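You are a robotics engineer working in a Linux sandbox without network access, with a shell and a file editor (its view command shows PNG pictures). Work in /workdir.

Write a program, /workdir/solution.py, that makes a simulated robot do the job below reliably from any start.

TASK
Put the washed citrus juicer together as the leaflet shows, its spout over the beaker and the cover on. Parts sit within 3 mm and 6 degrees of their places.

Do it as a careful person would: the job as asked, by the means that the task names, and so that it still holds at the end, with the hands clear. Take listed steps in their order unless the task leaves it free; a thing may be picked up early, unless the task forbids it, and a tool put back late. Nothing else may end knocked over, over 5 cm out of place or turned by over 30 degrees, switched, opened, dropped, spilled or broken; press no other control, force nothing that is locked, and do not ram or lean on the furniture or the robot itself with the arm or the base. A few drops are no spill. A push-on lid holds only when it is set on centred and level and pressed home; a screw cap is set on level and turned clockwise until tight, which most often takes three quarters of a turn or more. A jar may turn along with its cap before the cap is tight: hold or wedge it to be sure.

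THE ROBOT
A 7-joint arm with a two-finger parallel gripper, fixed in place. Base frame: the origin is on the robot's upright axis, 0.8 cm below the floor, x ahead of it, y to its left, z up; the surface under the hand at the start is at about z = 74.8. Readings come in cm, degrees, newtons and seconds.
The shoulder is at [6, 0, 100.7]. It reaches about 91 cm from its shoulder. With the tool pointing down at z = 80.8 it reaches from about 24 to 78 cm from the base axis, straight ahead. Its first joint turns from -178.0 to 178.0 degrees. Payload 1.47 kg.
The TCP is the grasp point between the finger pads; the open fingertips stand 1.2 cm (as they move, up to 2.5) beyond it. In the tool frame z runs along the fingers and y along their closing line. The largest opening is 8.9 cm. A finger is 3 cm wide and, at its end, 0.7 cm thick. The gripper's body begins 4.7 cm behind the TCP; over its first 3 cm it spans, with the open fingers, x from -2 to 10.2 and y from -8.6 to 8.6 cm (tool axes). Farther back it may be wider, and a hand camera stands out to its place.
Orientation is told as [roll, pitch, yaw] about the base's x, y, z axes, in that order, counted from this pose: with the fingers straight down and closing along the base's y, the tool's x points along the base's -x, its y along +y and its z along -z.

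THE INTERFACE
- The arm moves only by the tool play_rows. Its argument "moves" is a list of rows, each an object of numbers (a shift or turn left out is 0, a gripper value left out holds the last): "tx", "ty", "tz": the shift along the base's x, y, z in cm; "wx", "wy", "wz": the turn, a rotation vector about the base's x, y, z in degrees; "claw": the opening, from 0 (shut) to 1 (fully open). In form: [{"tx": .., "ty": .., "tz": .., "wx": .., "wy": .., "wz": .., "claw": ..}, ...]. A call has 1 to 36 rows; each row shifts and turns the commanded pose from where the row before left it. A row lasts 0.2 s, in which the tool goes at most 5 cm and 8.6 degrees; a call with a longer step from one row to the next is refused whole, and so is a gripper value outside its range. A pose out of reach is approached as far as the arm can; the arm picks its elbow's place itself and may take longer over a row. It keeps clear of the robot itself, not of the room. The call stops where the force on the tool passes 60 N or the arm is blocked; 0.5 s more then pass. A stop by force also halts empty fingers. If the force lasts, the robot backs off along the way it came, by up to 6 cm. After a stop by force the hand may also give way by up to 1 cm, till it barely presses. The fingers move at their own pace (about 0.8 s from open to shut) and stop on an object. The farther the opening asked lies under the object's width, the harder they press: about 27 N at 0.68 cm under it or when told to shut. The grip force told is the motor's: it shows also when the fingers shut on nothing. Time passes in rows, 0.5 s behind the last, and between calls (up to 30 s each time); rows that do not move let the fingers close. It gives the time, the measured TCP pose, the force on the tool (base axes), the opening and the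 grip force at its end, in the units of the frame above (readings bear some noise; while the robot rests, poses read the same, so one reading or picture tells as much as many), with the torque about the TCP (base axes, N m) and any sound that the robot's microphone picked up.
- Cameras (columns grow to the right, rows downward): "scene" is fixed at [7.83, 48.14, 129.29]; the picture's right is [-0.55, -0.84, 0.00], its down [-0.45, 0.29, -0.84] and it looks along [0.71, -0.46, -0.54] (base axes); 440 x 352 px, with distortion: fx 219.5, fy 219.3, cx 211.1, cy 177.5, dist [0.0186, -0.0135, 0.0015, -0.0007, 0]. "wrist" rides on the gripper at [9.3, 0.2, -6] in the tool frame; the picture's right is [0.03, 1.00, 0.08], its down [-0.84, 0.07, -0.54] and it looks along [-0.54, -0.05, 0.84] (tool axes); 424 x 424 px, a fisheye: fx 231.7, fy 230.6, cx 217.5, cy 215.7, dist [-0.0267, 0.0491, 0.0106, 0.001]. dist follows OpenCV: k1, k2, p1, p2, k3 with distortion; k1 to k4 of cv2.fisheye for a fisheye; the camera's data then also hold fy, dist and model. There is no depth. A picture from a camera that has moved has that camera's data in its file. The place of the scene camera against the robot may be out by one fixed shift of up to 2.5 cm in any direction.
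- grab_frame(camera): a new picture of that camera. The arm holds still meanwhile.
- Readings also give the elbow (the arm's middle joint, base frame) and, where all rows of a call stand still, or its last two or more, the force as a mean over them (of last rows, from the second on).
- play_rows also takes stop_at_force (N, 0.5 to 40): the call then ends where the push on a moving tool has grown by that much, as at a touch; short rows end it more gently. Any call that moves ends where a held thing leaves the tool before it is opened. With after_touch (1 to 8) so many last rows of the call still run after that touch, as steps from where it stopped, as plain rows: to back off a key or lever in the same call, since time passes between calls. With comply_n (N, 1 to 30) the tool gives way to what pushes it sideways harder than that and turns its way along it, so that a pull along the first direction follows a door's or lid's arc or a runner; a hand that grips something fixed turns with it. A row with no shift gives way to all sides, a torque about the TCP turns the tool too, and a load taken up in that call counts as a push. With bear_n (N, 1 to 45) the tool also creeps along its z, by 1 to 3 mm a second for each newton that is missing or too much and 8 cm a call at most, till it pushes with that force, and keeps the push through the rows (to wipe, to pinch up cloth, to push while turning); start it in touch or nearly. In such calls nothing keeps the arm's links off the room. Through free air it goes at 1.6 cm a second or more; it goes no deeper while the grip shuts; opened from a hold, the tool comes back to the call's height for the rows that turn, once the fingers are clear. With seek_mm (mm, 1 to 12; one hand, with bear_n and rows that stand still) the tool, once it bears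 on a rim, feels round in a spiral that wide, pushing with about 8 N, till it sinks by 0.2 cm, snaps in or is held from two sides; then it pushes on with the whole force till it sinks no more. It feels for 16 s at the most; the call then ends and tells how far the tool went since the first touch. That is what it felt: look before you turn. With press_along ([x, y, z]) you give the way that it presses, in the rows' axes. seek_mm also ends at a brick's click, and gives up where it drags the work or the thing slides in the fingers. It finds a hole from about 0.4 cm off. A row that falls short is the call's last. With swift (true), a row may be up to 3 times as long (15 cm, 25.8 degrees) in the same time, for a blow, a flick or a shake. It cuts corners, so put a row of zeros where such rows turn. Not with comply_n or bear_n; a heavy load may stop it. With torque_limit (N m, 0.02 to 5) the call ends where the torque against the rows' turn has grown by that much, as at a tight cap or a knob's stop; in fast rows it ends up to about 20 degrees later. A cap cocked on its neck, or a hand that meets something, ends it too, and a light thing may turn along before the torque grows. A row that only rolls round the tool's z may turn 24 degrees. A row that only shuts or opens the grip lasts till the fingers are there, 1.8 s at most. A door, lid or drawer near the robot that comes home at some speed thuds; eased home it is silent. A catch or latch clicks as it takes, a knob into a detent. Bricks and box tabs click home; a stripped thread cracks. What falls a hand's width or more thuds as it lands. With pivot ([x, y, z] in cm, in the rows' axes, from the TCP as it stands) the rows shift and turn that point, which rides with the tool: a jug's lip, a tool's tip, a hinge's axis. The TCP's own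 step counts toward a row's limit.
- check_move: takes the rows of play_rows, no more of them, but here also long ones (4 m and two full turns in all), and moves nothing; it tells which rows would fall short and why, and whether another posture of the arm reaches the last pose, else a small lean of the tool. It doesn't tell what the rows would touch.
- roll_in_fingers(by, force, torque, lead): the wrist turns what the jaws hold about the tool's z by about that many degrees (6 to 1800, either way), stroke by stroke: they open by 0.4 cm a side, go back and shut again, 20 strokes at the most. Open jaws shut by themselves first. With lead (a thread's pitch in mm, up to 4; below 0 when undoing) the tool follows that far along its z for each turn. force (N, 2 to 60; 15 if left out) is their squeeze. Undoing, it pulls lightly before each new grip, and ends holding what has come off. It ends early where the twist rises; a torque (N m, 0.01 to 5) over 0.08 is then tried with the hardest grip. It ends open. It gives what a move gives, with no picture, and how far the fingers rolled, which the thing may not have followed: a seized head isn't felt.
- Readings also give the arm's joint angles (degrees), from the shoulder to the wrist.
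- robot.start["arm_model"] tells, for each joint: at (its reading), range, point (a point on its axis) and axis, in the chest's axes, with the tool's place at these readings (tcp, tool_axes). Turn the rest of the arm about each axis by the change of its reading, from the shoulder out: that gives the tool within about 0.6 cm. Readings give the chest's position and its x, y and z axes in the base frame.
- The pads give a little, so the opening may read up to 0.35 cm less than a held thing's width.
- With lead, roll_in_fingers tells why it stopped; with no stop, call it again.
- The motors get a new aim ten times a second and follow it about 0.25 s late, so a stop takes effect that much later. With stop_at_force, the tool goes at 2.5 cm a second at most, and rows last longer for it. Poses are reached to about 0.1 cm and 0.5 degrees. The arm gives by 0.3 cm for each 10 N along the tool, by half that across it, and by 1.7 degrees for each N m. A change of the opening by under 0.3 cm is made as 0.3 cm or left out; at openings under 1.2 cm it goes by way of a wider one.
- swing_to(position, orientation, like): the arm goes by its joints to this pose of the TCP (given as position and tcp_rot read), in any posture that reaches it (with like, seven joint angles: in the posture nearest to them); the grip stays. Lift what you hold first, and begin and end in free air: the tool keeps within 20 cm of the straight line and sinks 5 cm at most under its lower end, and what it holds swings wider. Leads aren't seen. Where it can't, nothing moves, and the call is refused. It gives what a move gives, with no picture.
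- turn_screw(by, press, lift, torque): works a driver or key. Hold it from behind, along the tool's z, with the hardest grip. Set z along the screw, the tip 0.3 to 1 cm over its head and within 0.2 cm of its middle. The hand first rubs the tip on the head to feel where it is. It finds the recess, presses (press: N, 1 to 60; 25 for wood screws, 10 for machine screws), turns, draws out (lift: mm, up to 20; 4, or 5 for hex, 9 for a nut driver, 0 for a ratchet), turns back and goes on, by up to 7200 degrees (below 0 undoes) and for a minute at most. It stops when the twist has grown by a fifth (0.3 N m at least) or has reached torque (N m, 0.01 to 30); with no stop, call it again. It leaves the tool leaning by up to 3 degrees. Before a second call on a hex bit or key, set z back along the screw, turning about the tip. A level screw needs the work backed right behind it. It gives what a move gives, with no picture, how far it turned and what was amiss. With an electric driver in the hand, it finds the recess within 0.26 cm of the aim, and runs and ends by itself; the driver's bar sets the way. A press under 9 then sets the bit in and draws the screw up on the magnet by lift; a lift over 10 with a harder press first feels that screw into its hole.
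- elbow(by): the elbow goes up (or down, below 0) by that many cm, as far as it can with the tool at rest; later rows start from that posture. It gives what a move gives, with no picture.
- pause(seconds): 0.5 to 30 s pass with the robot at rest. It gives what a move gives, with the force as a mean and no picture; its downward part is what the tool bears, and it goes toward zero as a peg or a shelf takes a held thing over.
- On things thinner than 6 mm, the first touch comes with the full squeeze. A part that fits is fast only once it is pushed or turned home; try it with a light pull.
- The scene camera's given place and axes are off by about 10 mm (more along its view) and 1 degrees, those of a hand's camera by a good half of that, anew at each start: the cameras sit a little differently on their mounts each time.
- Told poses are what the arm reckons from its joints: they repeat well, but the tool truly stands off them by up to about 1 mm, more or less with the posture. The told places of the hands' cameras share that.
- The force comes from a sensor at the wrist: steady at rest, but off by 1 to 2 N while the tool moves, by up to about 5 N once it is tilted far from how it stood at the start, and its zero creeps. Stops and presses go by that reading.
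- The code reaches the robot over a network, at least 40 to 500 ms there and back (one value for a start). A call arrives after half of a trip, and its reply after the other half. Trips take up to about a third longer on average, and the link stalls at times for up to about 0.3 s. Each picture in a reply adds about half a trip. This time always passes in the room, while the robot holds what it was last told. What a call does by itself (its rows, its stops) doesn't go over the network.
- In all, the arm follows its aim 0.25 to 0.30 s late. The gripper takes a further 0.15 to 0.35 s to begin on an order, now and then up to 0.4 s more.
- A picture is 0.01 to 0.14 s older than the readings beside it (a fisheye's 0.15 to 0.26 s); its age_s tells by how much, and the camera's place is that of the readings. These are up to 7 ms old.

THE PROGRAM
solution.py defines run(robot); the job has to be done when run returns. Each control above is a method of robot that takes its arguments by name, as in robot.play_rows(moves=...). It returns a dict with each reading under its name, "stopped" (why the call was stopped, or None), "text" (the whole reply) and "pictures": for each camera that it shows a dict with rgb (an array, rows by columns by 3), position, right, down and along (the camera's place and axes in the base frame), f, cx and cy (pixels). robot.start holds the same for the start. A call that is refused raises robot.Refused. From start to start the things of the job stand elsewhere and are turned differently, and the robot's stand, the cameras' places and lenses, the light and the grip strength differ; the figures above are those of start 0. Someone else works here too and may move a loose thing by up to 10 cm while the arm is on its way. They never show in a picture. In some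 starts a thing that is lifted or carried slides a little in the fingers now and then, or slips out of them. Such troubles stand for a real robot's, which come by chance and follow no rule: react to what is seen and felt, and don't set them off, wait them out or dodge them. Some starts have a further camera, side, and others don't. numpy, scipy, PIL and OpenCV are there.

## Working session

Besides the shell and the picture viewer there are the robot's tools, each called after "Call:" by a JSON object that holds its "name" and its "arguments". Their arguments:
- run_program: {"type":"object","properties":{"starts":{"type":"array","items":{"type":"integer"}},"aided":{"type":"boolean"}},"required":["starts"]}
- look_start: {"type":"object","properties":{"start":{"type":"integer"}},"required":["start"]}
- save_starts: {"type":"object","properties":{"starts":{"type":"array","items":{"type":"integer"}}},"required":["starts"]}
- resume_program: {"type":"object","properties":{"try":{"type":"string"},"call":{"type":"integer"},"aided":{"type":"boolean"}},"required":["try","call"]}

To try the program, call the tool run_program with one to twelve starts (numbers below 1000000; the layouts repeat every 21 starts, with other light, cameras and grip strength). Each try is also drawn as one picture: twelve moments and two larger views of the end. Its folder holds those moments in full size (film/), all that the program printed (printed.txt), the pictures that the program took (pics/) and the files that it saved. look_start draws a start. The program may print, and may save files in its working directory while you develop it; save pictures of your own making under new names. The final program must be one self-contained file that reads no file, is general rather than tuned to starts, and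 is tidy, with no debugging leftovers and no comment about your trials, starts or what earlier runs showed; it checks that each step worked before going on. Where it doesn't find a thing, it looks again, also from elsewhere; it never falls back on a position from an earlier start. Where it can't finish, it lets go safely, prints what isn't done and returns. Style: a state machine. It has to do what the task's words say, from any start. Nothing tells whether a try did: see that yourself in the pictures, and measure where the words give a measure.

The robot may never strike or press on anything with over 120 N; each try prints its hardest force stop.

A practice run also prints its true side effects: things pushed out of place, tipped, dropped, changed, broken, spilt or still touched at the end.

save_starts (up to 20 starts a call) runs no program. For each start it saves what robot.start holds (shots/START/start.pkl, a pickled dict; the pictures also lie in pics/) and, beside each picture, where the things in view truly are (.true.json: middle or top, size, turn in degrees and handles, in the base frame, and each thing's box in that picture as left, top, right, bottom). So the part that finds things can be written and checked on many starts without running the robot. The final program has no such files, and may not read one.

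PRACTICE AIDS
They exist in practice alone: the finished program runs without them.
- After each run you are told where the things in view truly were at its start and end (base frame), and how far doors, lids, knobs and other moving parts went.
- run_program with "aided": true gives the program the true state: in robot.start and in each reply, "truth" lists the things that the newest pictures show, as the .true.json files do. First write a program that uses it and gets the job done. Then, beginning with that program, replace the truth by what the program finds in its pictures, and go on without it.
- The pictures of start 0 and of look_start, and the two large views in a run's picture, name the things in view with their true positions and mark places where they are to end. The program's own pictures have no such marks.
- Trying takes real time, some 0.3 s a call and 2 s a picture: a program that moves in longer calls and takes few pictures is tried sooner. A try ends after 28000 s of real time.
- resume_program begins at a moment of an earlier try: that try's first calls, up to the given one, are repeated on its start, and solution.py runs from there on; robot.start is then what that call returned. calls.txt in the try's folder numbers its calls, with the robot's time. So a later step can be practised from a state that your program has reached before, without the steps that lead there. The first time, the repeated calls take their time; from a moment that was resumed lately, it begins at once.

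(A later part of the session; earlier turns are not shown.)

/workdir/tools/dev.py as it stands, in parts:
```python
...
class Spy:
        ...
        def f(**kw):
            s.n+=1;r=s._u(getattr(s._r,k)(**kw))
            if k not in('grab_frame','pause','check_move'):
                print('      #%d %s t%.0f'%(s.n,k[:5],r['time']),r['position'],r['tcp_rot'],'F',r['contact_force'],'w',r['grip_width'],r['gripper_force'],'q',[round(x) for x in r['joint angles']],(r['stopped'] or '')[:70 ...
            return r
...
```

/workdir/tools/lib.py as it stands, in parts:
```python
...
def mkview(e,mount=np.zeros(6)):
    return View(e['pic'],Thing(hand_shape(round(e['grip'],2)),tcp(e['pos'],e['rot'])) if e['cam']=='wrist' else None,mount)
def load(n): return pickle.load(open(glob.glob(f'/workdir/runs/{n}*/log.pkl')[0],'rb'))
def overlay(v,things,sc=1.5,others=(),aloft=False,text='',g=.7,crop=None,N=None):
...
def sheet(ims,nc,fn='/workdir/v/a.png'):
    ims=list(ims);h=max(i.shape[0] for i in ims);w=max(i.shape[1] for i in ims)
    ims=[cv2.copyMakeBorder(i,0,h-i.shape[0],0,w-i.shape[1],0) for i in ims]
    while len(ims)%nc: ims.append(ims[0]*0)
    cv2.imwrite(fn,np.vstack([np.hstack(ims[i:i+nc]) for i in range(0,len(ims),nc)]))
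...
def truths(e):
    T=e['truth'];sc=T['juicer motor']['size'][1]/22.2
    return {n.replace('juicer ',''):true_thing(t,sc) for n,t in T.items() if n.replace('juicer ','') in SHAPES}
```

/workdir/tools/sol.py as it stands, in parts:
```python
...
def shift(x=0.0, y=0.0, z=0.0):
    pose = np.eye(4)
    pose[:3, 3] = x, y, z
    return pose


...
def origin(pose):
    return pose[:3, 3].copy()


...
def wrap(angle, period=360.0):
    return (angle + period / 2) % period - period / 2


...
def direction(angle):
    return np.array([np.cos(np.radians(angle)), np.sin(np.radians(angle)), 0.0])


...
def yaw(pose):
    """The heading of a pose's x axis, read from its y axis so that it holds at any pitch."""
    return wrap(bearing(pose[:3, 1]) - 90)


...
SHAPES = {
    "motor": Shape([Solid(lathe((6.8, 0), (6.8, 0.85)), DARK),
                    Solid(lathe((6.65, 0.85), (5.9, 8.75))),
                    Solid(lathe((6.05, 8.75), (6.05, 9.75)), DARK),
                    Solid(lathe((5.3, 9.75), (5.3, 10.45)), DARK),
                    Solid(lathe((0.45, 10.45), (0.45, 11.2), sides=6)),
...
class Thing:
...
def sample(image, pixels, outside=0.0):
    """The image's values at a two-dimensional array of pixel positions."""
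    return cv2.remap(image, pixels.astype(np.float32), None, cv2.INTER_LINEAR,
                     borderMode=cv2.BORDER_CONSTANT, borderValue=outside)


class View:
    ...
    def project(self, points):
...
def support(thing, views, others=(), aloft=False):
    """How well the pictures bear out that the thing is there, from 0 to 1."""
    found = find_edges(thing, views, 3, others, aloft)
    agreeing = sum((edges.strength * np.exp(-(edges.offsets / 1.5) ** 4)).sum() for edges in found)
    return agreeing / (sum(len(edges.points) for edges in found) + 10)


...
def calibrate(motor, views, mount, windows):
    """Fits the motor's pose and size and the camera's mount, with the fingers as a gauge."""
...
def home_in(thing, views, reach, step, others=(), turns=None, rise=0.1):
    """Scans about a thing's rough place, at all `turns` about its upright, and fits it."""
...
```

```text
truly, at the start (base frame, cm): juicer motor middle [39.6, 36.8, 78.6], turned -73.0 degrees; drip pan middle [24.4, 64.5, 74.3], turned -139.0 degrees; drip grid middle [30.9, 54.3, 74.8], turned 140.0 degrees; juice beaker middle [39.3, 57.8, 76.4], turned 113.0 degrees; drive shaft middle [56.2, 18.9, 76.8], turned -68.0 degrees; juice bowl middle [37.1, 72.6, 75.9], turned -4.0 degrees; pulp strainer middle [65.9, 9.7, 74.3], turned 136.0 degrees; small reamer middle [65.9, 23.1, 75.1], turned 70.0 degrees; large reamer middle [70.8, 28.1, 75.9], turned 177.0 degrees; dust cover middle [80.4, 21.5, 77.4], turned -40.0 degrees
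truly, at the end (base frame, cm): juicer motor middle [39.6, 36.8, 78.6], turned -73.0 degrees; drip pan middle [24.4, 64.5, 74.3], turned -139.0 degrees; drip grid middle [30.9, 54.3, 74.8], turned 140.0 degrees; juice beaker middle [39.3, 57.8, 76.4], turned 113.0 degrees; juice bowl middle [37.1, 72.6, 75.9], turned -4.0 degrees; pulp strainer middle [65.9, 9.7, 74.3], turned 136.0 degrees; small reamer middle [65.9, 23.1, 75.1], turned 70.0 degrees; large reamer middle [70.8, 28.1, 75.9], turned 177.0 degrees; dust cover middle [80.4, 21.5, 77.4], turned -40.0 degrees; teal t-shirt middle [64.3, 75.0, 77.4], its own corners (two of the hem, then the upper outer ends) [[57.5, 68.3, 73.5], [64.0, 77.1, 73.2], [66.2, 59.9, 74.2], [55.2, 75.3, 73.1]], the middle of its top edge [75.0, 79.4, 73.4], 12% lying open; parts tray middle [33.1, 65.5, 73.8], turned -49.0 degrees; citrus juicer leaflet middle [91.1, 41.0, 86.3], turned -51.0 degrees; parts tray middle [71.3, 19.6, 73.8], turned -59.0 degrees
      #1 swing t4 [45.85, 40.18, 100.98] [0.2, 5.0, -134.8] F [-0.1, -0.4, -0.2] w 8.87 0.1 q [46, 13, -1, 94, 0, 67, 0]  
      #4 swing t8 [43.89, 37.12, 92.58] [-0.2, 0.2, 100.0] F [-0.4, -0.5, -0.5] w 8.87 0.0 q [46, 14, -2, 107, 0, 59, 124]  
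      #7 swing t12 [51.78, 36.0, 97.49] [-0.2, -12.0, 165.2] F [-0.3, 0.1, -0.3] w 8.87 0.1 q [34, 29, 1, 76, 9, 83, 48]  
      #10 swing t17 [44.85, 33.92, 91.73] [0.0, 20.0, -75.0] F [0.2, -0.2, -0.4] w 8.87 0.0 q [28, 8, 6, 119, 24, 49, -86]  
      #13 swing t20 [41.87, 38.34, 94.35] [-0.1, -0.1, -9.6] F [-0.1, -0.2, 0.0] w 8.87 0.1 q [44, 12, 4, 106, -1, 62, -123]  
      #16 swing t23 [62.14, 23.06, 100.23] [-0.2, 0.2, -27.0] F [-0.2, -0.2, -0.7] w 8.87 0.0 q [23, 27, -1, 74, 0, 79, -131]  
      #19 swing t28 [60.29, 17.88, 97.87] [-0.2, 31.8, -162.0] F [-0.4, -1.0, -0.5] w 8.87 0.1 q [23, 1, -5, 127, 1, 20, 0]  
      #22 swing t32 [67.82, 23.72, 98.83] [-0.1, 5.0, -91.8] F [0.5, -0.1, -0.6] w 8.87 0.0 q [19, 40, 1, 57, 4, 81, -69]  
      #25 swing t38 [28.72, 56.29, 100.25] [0.0, -0.1, 117.1] F [-0.1, -0.1, -0.4] w 8.87 0.1 q [69, 27, -1, 75, 0, 78, 131]  
      #28 swing t43 [23.39, 54.43, 97.87] [0.2, 32.0, -107.7] F [0.2, 0.2, 0.0] w 8.87 0.1 q [62, 1, 10, 127, -1, 20, 1]  
      #31 swing t47 [29.22, 62.05, 98.91] [0.1, 5.2, -177.7] F [-0.1, -0.1, -0.4] w 8.87 0.1 q [72, 40, -1, 56, -4, 81, 69]  
      #34 swing t51 [45.47, 39.71, 99.06] [0.0, 19.9, -134.6] F [0.0, -0.3, -0.6] w 8.87 0.0 q [45, 3, 0, 116, 0, 41, 0]  
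      #37 play_ t56 [54.53, 48.9, 94.0] [-0.1, 75.0, -134.9] F [-0.3, -1.3, -1.0] w 8.87 0.0 q [47, 37, -2, 118, -1, -50, 2]  
calls 39 pics 15 cpu 0.438505777

start 16: the program ran to its end; ended at 53 s after 39 calls; force stops 0; side effects: none; picture: runs/013_start16/film.png
truly, at the start (base frame, cm): juicer motor middle [67.0, 6.2, 79.4], turned 19.0 degrees; drip pan middle [50.8, 39.1, 74.7], turned 13.0 degrees; drip grid middle [54.4, 27.4, 75.2], turned -143.0 degrees; juice beaker middle [63.9, 26.6, 76.9], turned 89.0 degrees; drive shaft middle [50.8, -15.9, 77.4], turned 125.0 degrees; juice bowl middle [64.4, 42.1, 76.4], turned 83.0 degrees; pulp strainer middle [54.6, -29.1, 74.8], turned 24.0 degrees; small reamer middle [55.1, -17.6, 75.6], turned 60.0 degrees; large reamer middle [66.7, -15.0, 76.4], turned -16.0 degrees; dust cover middle [69.5, -29.1, 78.1], turned 104.0 degrees
truly, at the end (base frame, cm): juicer motor middle [67.0, 6.2, 79.4], turned 19.0 degrees; drip pan middle [50.8, 39.1, 74.7], turned 13.0 degrees; drip grid middle [54.4, 27.4, 75.2], turned -143.0 degrees; juice beaker middle [63.9, 26.6, 76.9], turned 89.0 degrees; juice bowl middle [64.4, 42.1, 76.4], turned 83.0 degrees; pulp strainer middle [54.6, -29.1, 74.8], turned 24.0 degrees; dust cover middle [69.5, -29.1, 78.1], turned 104.0 degrees; teal t-shirt middle [89.5, 24.6, 77.8], its own corners (two of the hem, then the upper outer ends) [[80.1, 23.2, 73.9], [90.4, 26.5, 73.6], [82.1, 11.3, 74.6], [82.2, 30.2, 73.5]], the middle of its top edge [100.7, 21.9, 73.8], 12% lying open; parts tray middle [60.6, 35.1, 74.1], turned -78.0 degrees; citrus juicer leaflet middle [91.6, -15.7, 86.7], turned -87.0 degrees; parts tray middle [61.6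, -24.7, 74.1], turned -85.0 degrees
      #1 swing t3 [68.49, 11.03, 101.37] [-0.1, 5.1, -170.2] F [-0.2, -0.1, 0.8] w 8.88 0.0 q [10, 29, 0, 72, 0, 74, 0]  
      #4 swing t8 [65.13, 9.63, 92.97] [-0.1, 0.1, 64.9] F [-0.2, 0.1, 0.8] w 8.88 0.2 q [10, 27, -1, 87, 0, 66, 124]  
      #7 swing t11 [69.36, 3.98, 97.91] [0.0, -12.2, 130.3] F [-0.7, 0.0, 0.0] w 8.88 0.0 q [0, 45, 1, 49, 9, 94, 50]  
      #10 swing t16 [64.03, 6.53, 92.08] [-0.1, 19.8, -110.0] F [-0.1, 0.1, 0.3] w 8.88 0.1 q [0, 19, 1, 103, 23, 53, -83]  
      #13 swing t19 [64.17, 11.95, 94.77] [-0.2, -0.1, -44.9] F [0.1, -0.4, 0.3] w 8.88 0.1 q [10, 25, 2, 87, -1, 68, -123]  
      #16 swing t22 [65.21, -13.21, 100.72] [0.1, -0.2, -61.9] F [-0.4, -0.3, 0.4] w 8.88 0.1 q [-13, 27, 0, 75, 0, 78, -130]  
      #19 swing t27 [60.68, -16.68, 98.27] [-0.1, 31.9, 162.8] F [-0.8, 0.0, -0.4] w 8.88 0.1 q [-12, 1, -5, 126, 0, 21, 0]  
      #22 swing t31 [70.19, -16.22, 99.29] [0.0, 5.0, -127.1] F [-0.3, -0.3, 0.1] w 8.88 0.1 q [-17, 40, 2, 56, 4, 82, -69]  
      #25 swing t36 [57.04, 32.87, 100.71] [0.0, 0.0, 82.2] F [-0.1, 0.0, 0.4] w 8.88 0.0 q [35, 27, -3, 74, 1, 79, 130]  
      #28 swing t41 [51.67, 34.42, 98.19] [-0.1, 32.0, -142.9] F [0.0, -0.6, -0.5] w 8.88 0.0 q [31, 1, 6, 127, 0, 20, 0]  
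      #31 swing t44 [60.76, 37.3, 99.3] [0.0, 4.9, 147.0] F [-0.3, -0.2, 0.3] w 8.88 0.0 q [37, 40, -1, 56, -4, 82, 69]  
      #34 swing t48 [61.06, 9.73, 99.39] [0.1, 20.1, -169.8] F [-0.7, -0.1, -0.1] w 8.88 0.1 q [11, 3, -1, 116, 0, 41, 0]  
      #37 play_ t52 [73.89, 12.07, 94.44] [-0.6, 75.0, -170.5] F [-0.9, -0.7, -0.7] w 8.88 0.1 q [9, 36, 2, 118, 0, -50, -1]  
calls 39 pics 15 cpu 0.46547951
```

```bash
cd /workdir && cat >> tools/lib.py <<'E'
def logs(n): return {int(f.split('start')[1].split('/')[0]):pickle.load(open(f,'rb')) for f in sorted(glob.glob(f'/workdir/runs/{n}*/log.pkl'),key=lambda f:int(f.split('start')[1].split('/')[0]))}
E
cat > tools/t2.py <<'E'
from lib import *
ims=[]
for s,L in logs('013').items():
    t=L[-1]['truth']['citrus juicer leaflet'];n=direction(t['yaw']+90);side=np.cross(Z,n);up=n*.454+Z*.891
    P=np.array(t['centre'])-3.6*n+up*np.linspace(14,-14,260)[:,None,None]+side*np.linspace(21.5,-21.5,400)[None,:,None]
    im=np.zeros((260,400,3),np.float32)
    for e in (L[7],L[-1]):
        v=mkview(e);uv=v.project(P);m=sample(v.beside_hand,uv)>.5;im[m]=sample(v.rgb,uv)[m]
    ims.append(np.clip(im[...,::-1]*1.25,0,255).astype(np.uint8))
    if s==7:print([(e['tag'],e['truth']['juicer motor']['centre']) for e in L])
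sheet(ims,4)
E
python tools/t2.py
```

```text
[('0 ', [49.0, -15.9, 80.2]), ('0 ', [49.0, -15.9, 80.2]), ('3 cal', [49.0, -15.9, 80.2]), ('6 cal', [49.0, -15.9, 80.2]), ('9 cal', [49.0, -15.9, 80.2]), ('12 cal', [43.8, -14.3, 80.2]), ('15 cal', [43.8, -14.3, 80.2]), ('18 over', [43.8, -14.3, 80.2]), ('21 over', [43.8, -14.3, 80.2]), ('24 over', [43.8, -14.3, 80.2]), ('27 over', [43.8, -14.3, 80.2]), ('30 over', [43.8, -14.3, 80.2]), ('33 over', [43.8, -14.3, 80.2]), ('36 mid', [43.8, -14.3, 80.2]), ('39 leaf', [43.8, -14.3, 80.2])]
```

View /workdir/v/a.png

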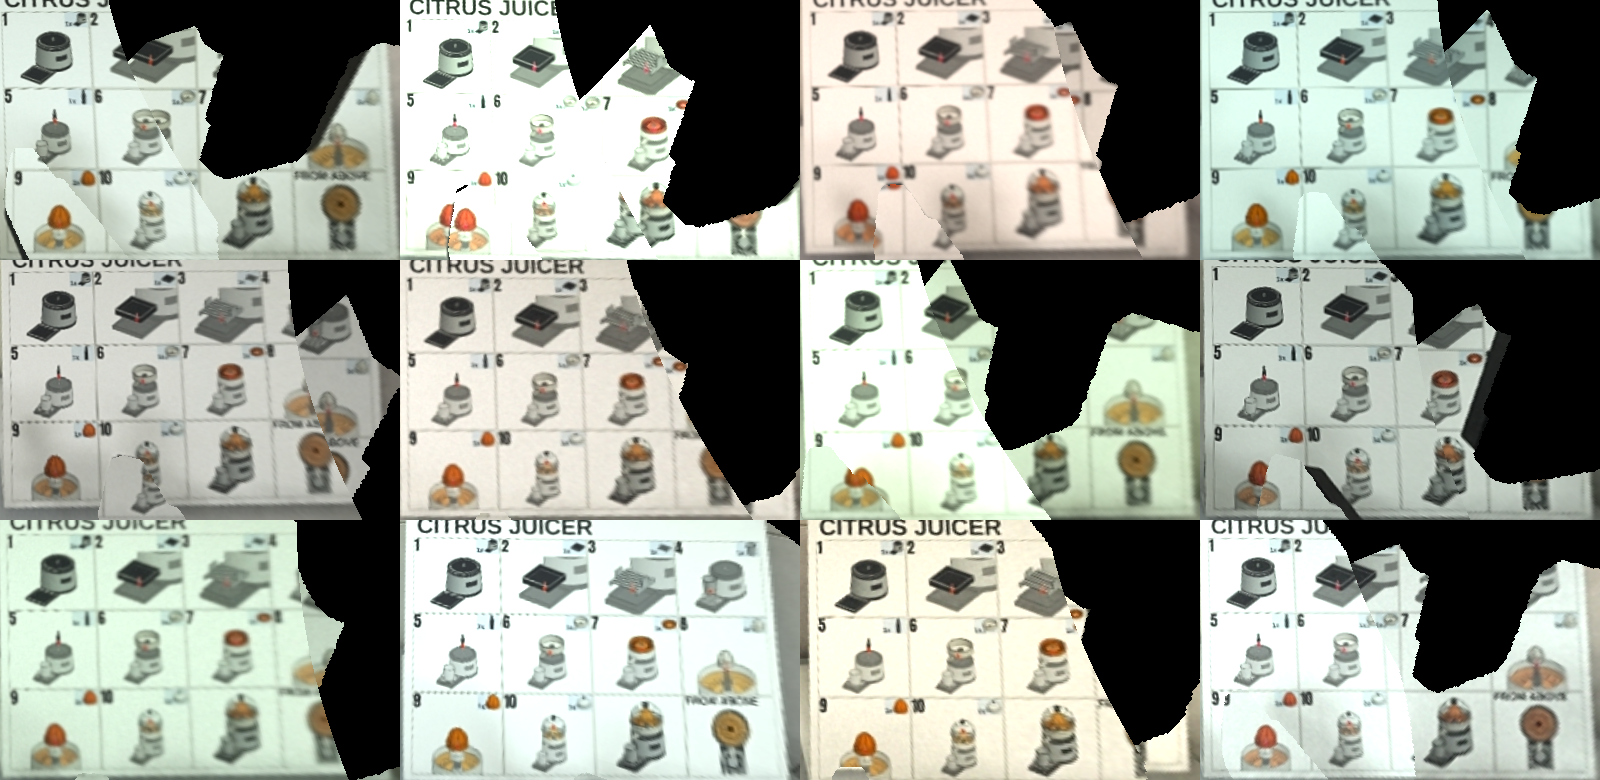

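```bash
cd /workdir && cat > tools/t4.py <<'E'
from lib import *
rng=np.random.default_rng(0);ims=[];out={}
for s,L in logs('013').items():
    E=[e for e in L if 'cal' in e['tag']]
    if s==7:E=E[:3]
    tm=truths(E[0])['motor'];V=[mkview(e) for e in E];t0=time.time()
    m=Thing(SHAPES['motor'],shift(*(origin(tm.pose)+rng.uniform(-1,1,3)*[2,2,1])),1.03)
    m=home_in(m,V,3,.5,turns=np.arange(0,360,10),rise=2)
    m,mount=calibrate(m,V,np.zeros(6),(14,10,7,5,4,3,2,2,2))
    out[s]=(m.pose,m.scale,mount)
    print(s,'err',origin(m.pose)-origin(tm.pose),'yaw %.1f'%wrap(yaw(m.pose)-yaw(tm.pose)),'s %.3f'%(m.scale-tm.scale),'mount',mount,'sup',np.array([support(m,[v]) for v in V]),np.array([support(v.hand,[v]) for v in V]),'%.1f'%(time.time()-t0))
    ims.append(overlay(V[1],[m,V[1].hand],1.0,text=str(s),g=1))
pickle.dump(out,open('v/cal.pkl','wb'))
sheet(ims,4)
E
python tools/t4.py
```

```text
1 err [0.18 0.07 0.16] yaw 0.4 s 0.012 mount [-0.12  0.53  0.52 -0.1   0.33 -0.05] sup [0.75 0.71 0.5  0.57 0.78] [0.74 0.6  0.7  0.73 0.72] 1.3
2 err [-0.08  0.05  0.4 ] yaw -0.4 s 0.001 mount [ 0.34  0.12 -0.2  -0.34  0.21 -0.6 ] sup [0.78 0.66 0.56 0.68 0.71] [0.7  0.65 0.67 0.71 0.68] 1.3
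4 err [ 0.19 -0.01 -0.08] yaw -0.4 s 0.014 mount [-0.26 -0.04 -0.22 -0.21  0.67  0.73] sup [0.69 0.78 0.56 0.67 0.79] [0.77 0.73 0.67 0.75 0.7 ] 1.3
5 err [ 0.04 -0.1  -0.44] yaw 0.4 s 0.030 mount [-0.11  0.33  0.31 -0.06  0.42  0.48] sup [0.71 0.72 0.54 0.71 0.75] [0.69 0.64 0.63 0.66 0.73] 1.3
7 err [ 0.18  0.1  -0.86] yaw -0.8 s 0.043 mount [ 0.02 -0.06 -0.39 -0.46  0.47  0.7 ] sup [0.67 0.75 0.6 ] [0.72 0.72 0.69] 0.8
8 err [-0.06 -0.04  0.35] yaw -0.2 s -0.000 mount [ 0.14  0.02 -0.37 -0.41 -0.06 -0.45] sup [0.8  0.7  0.56 0.68 0.72] [0.7  0.57 0.69 0.73 0.7 ] 1.4
10 err [-0.04  0.15  0.36] yaw 0.3 s 0.003 mount [-0.32  0.18  0.99 -0.32 -0.08  0.04] sup [0.77 0.67 0.55 0.71 0.69] [0.7  0.6  0.62 0.68 0.69] 1.3
11 err [ 0.04 -0.1   0.39] yaw -0.1 s -0.001 mount [-0.87 -0.17  0.65 -0.35 -0.33 -0.69] sup [0.73 0.68 0.62 0.77 0.77] [0.69 0.65 0.66 0.71 0.71] 1.3
12 err [0.07 0.14 0.15] yaw -0.6 s 0.003 mount [-0.01  0.13 -0.05 -0.25  0.08  0.19] sup [0.75 0.71 0.54 0.59 0.75] [0.65 0.61 0.63 0.62 0.66] 1.3
13 err [-0.1  -0.04  0.3 ] yaw -0.5 s -0.001 mount [-0.08  0.11  0.1  -0.26  0.82 -0.39] sup [0.79 0.72 0.58 0.65 0.67] [0.61 0.69 0.67 0.71 0.73] 1.3
15 err [ 0.12  0.09 -0.37] yaw 0.1 s 0.035 mount [ 0.05 -0.43  0.35  0.46  2.26 -0.05] sup [0.75 0.56 0.48 0.56 0.86] [0.3  0.33 0.4  0.33 0.35] 1.2
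16 err [0.06 0.08 0.13] yaw -0.3 s 0.011 mount [ 0.51 -0.18 -0.13 -0.56  0.28 -0.15] sup [0.82 0.73 0.59 0.69 0.69] [0.66 0.65 0.67 0.64 0.69] 1.3
```

View /workdir/v/a.png

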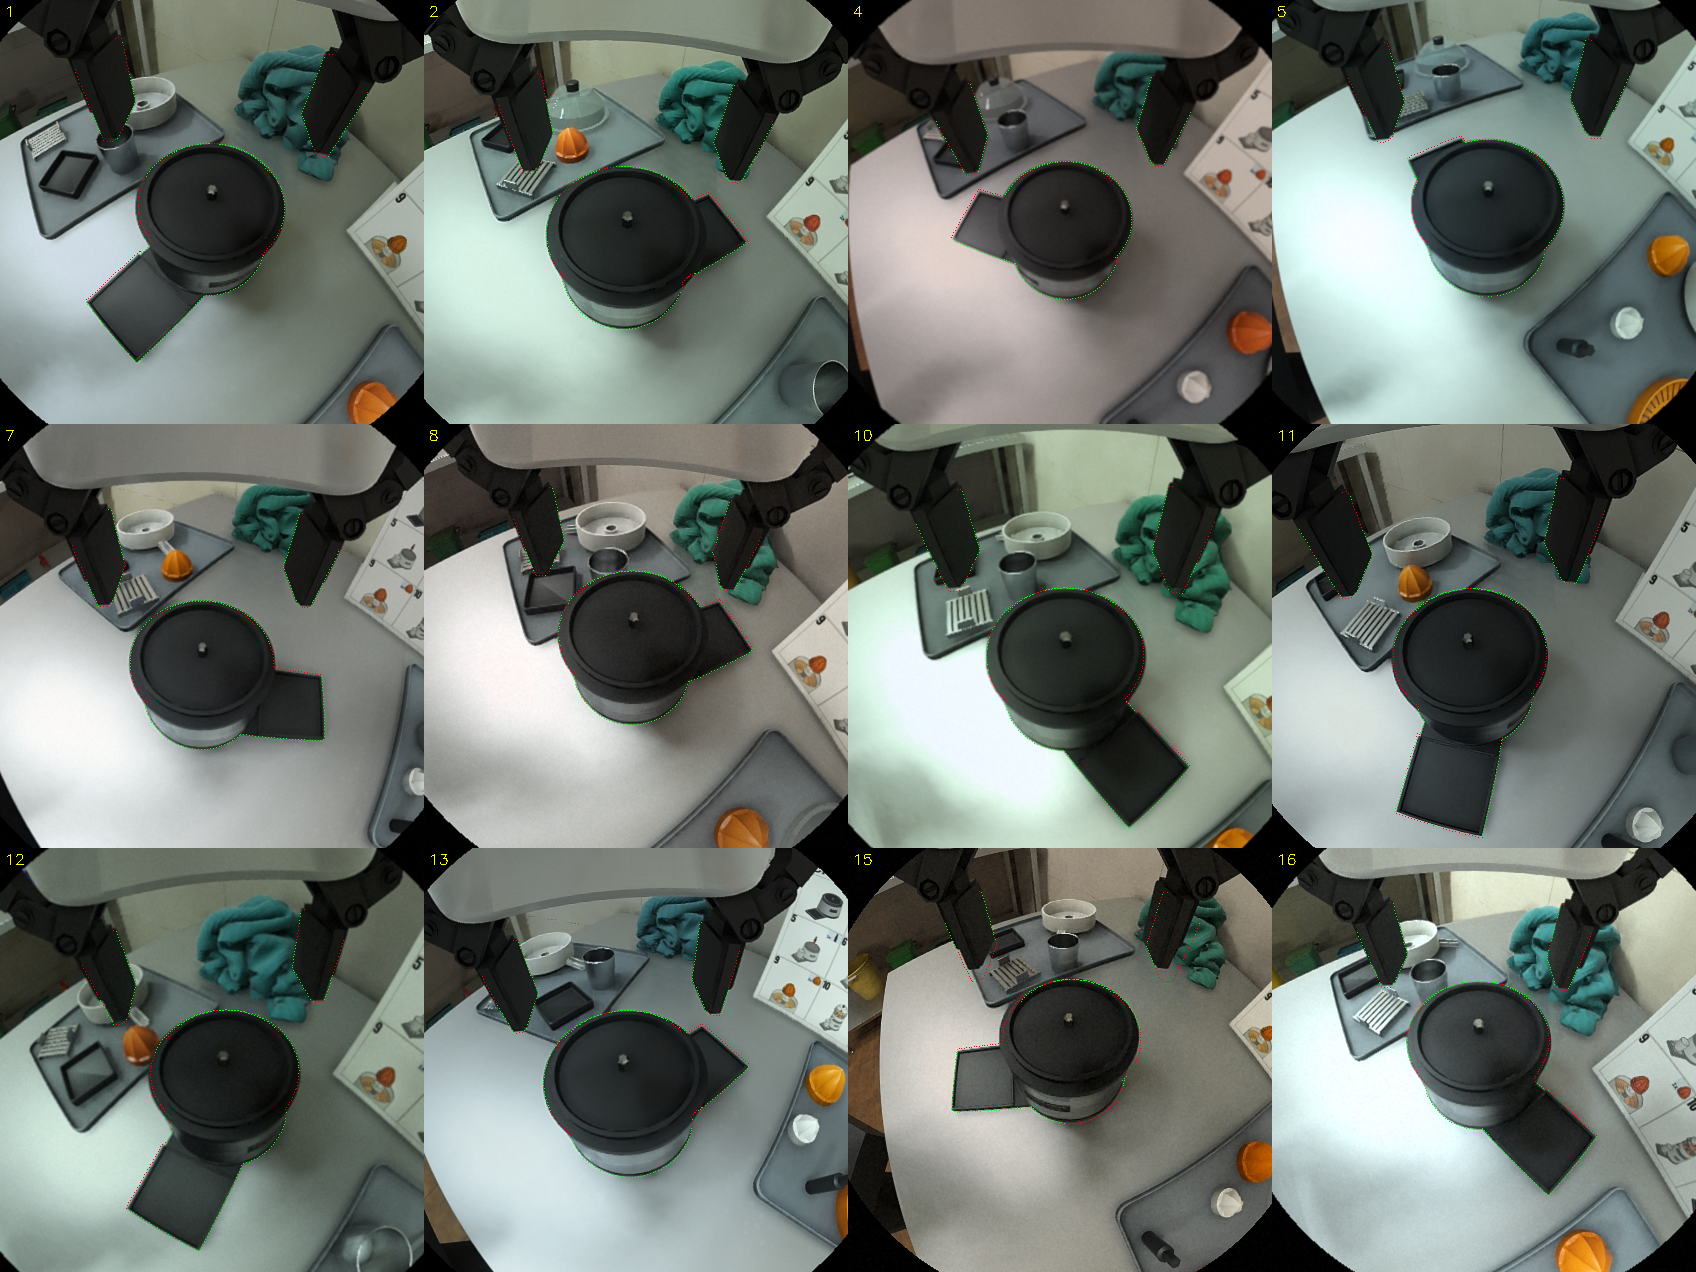

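```bash
cd /workdir && cat > tools/t2.py <<'E'
from lib import *
C=pickle.load(open('v/cal.pkl','rb'));A=logs('013');ims=[]
for s,k in ((13,0),(16,2),(11,1)):
    L=A[s];T=truths(L[-1]);V=[mkview(e,C[s][2]) for e in L if 'over' in e['tag']]
    for n,t in T.items():
        v=min((V[k],V[3+k]),key=lambda v:norm(v.eye-t.middle))
        if n=='motor':v=V[1]
        ims.append(overlay(v,[t],others=list(T.values()),crop=t,N=280,g=.8,text=n))
sheet(ims,6)
E
python tools/t2.py
```

```text
(no output)
```

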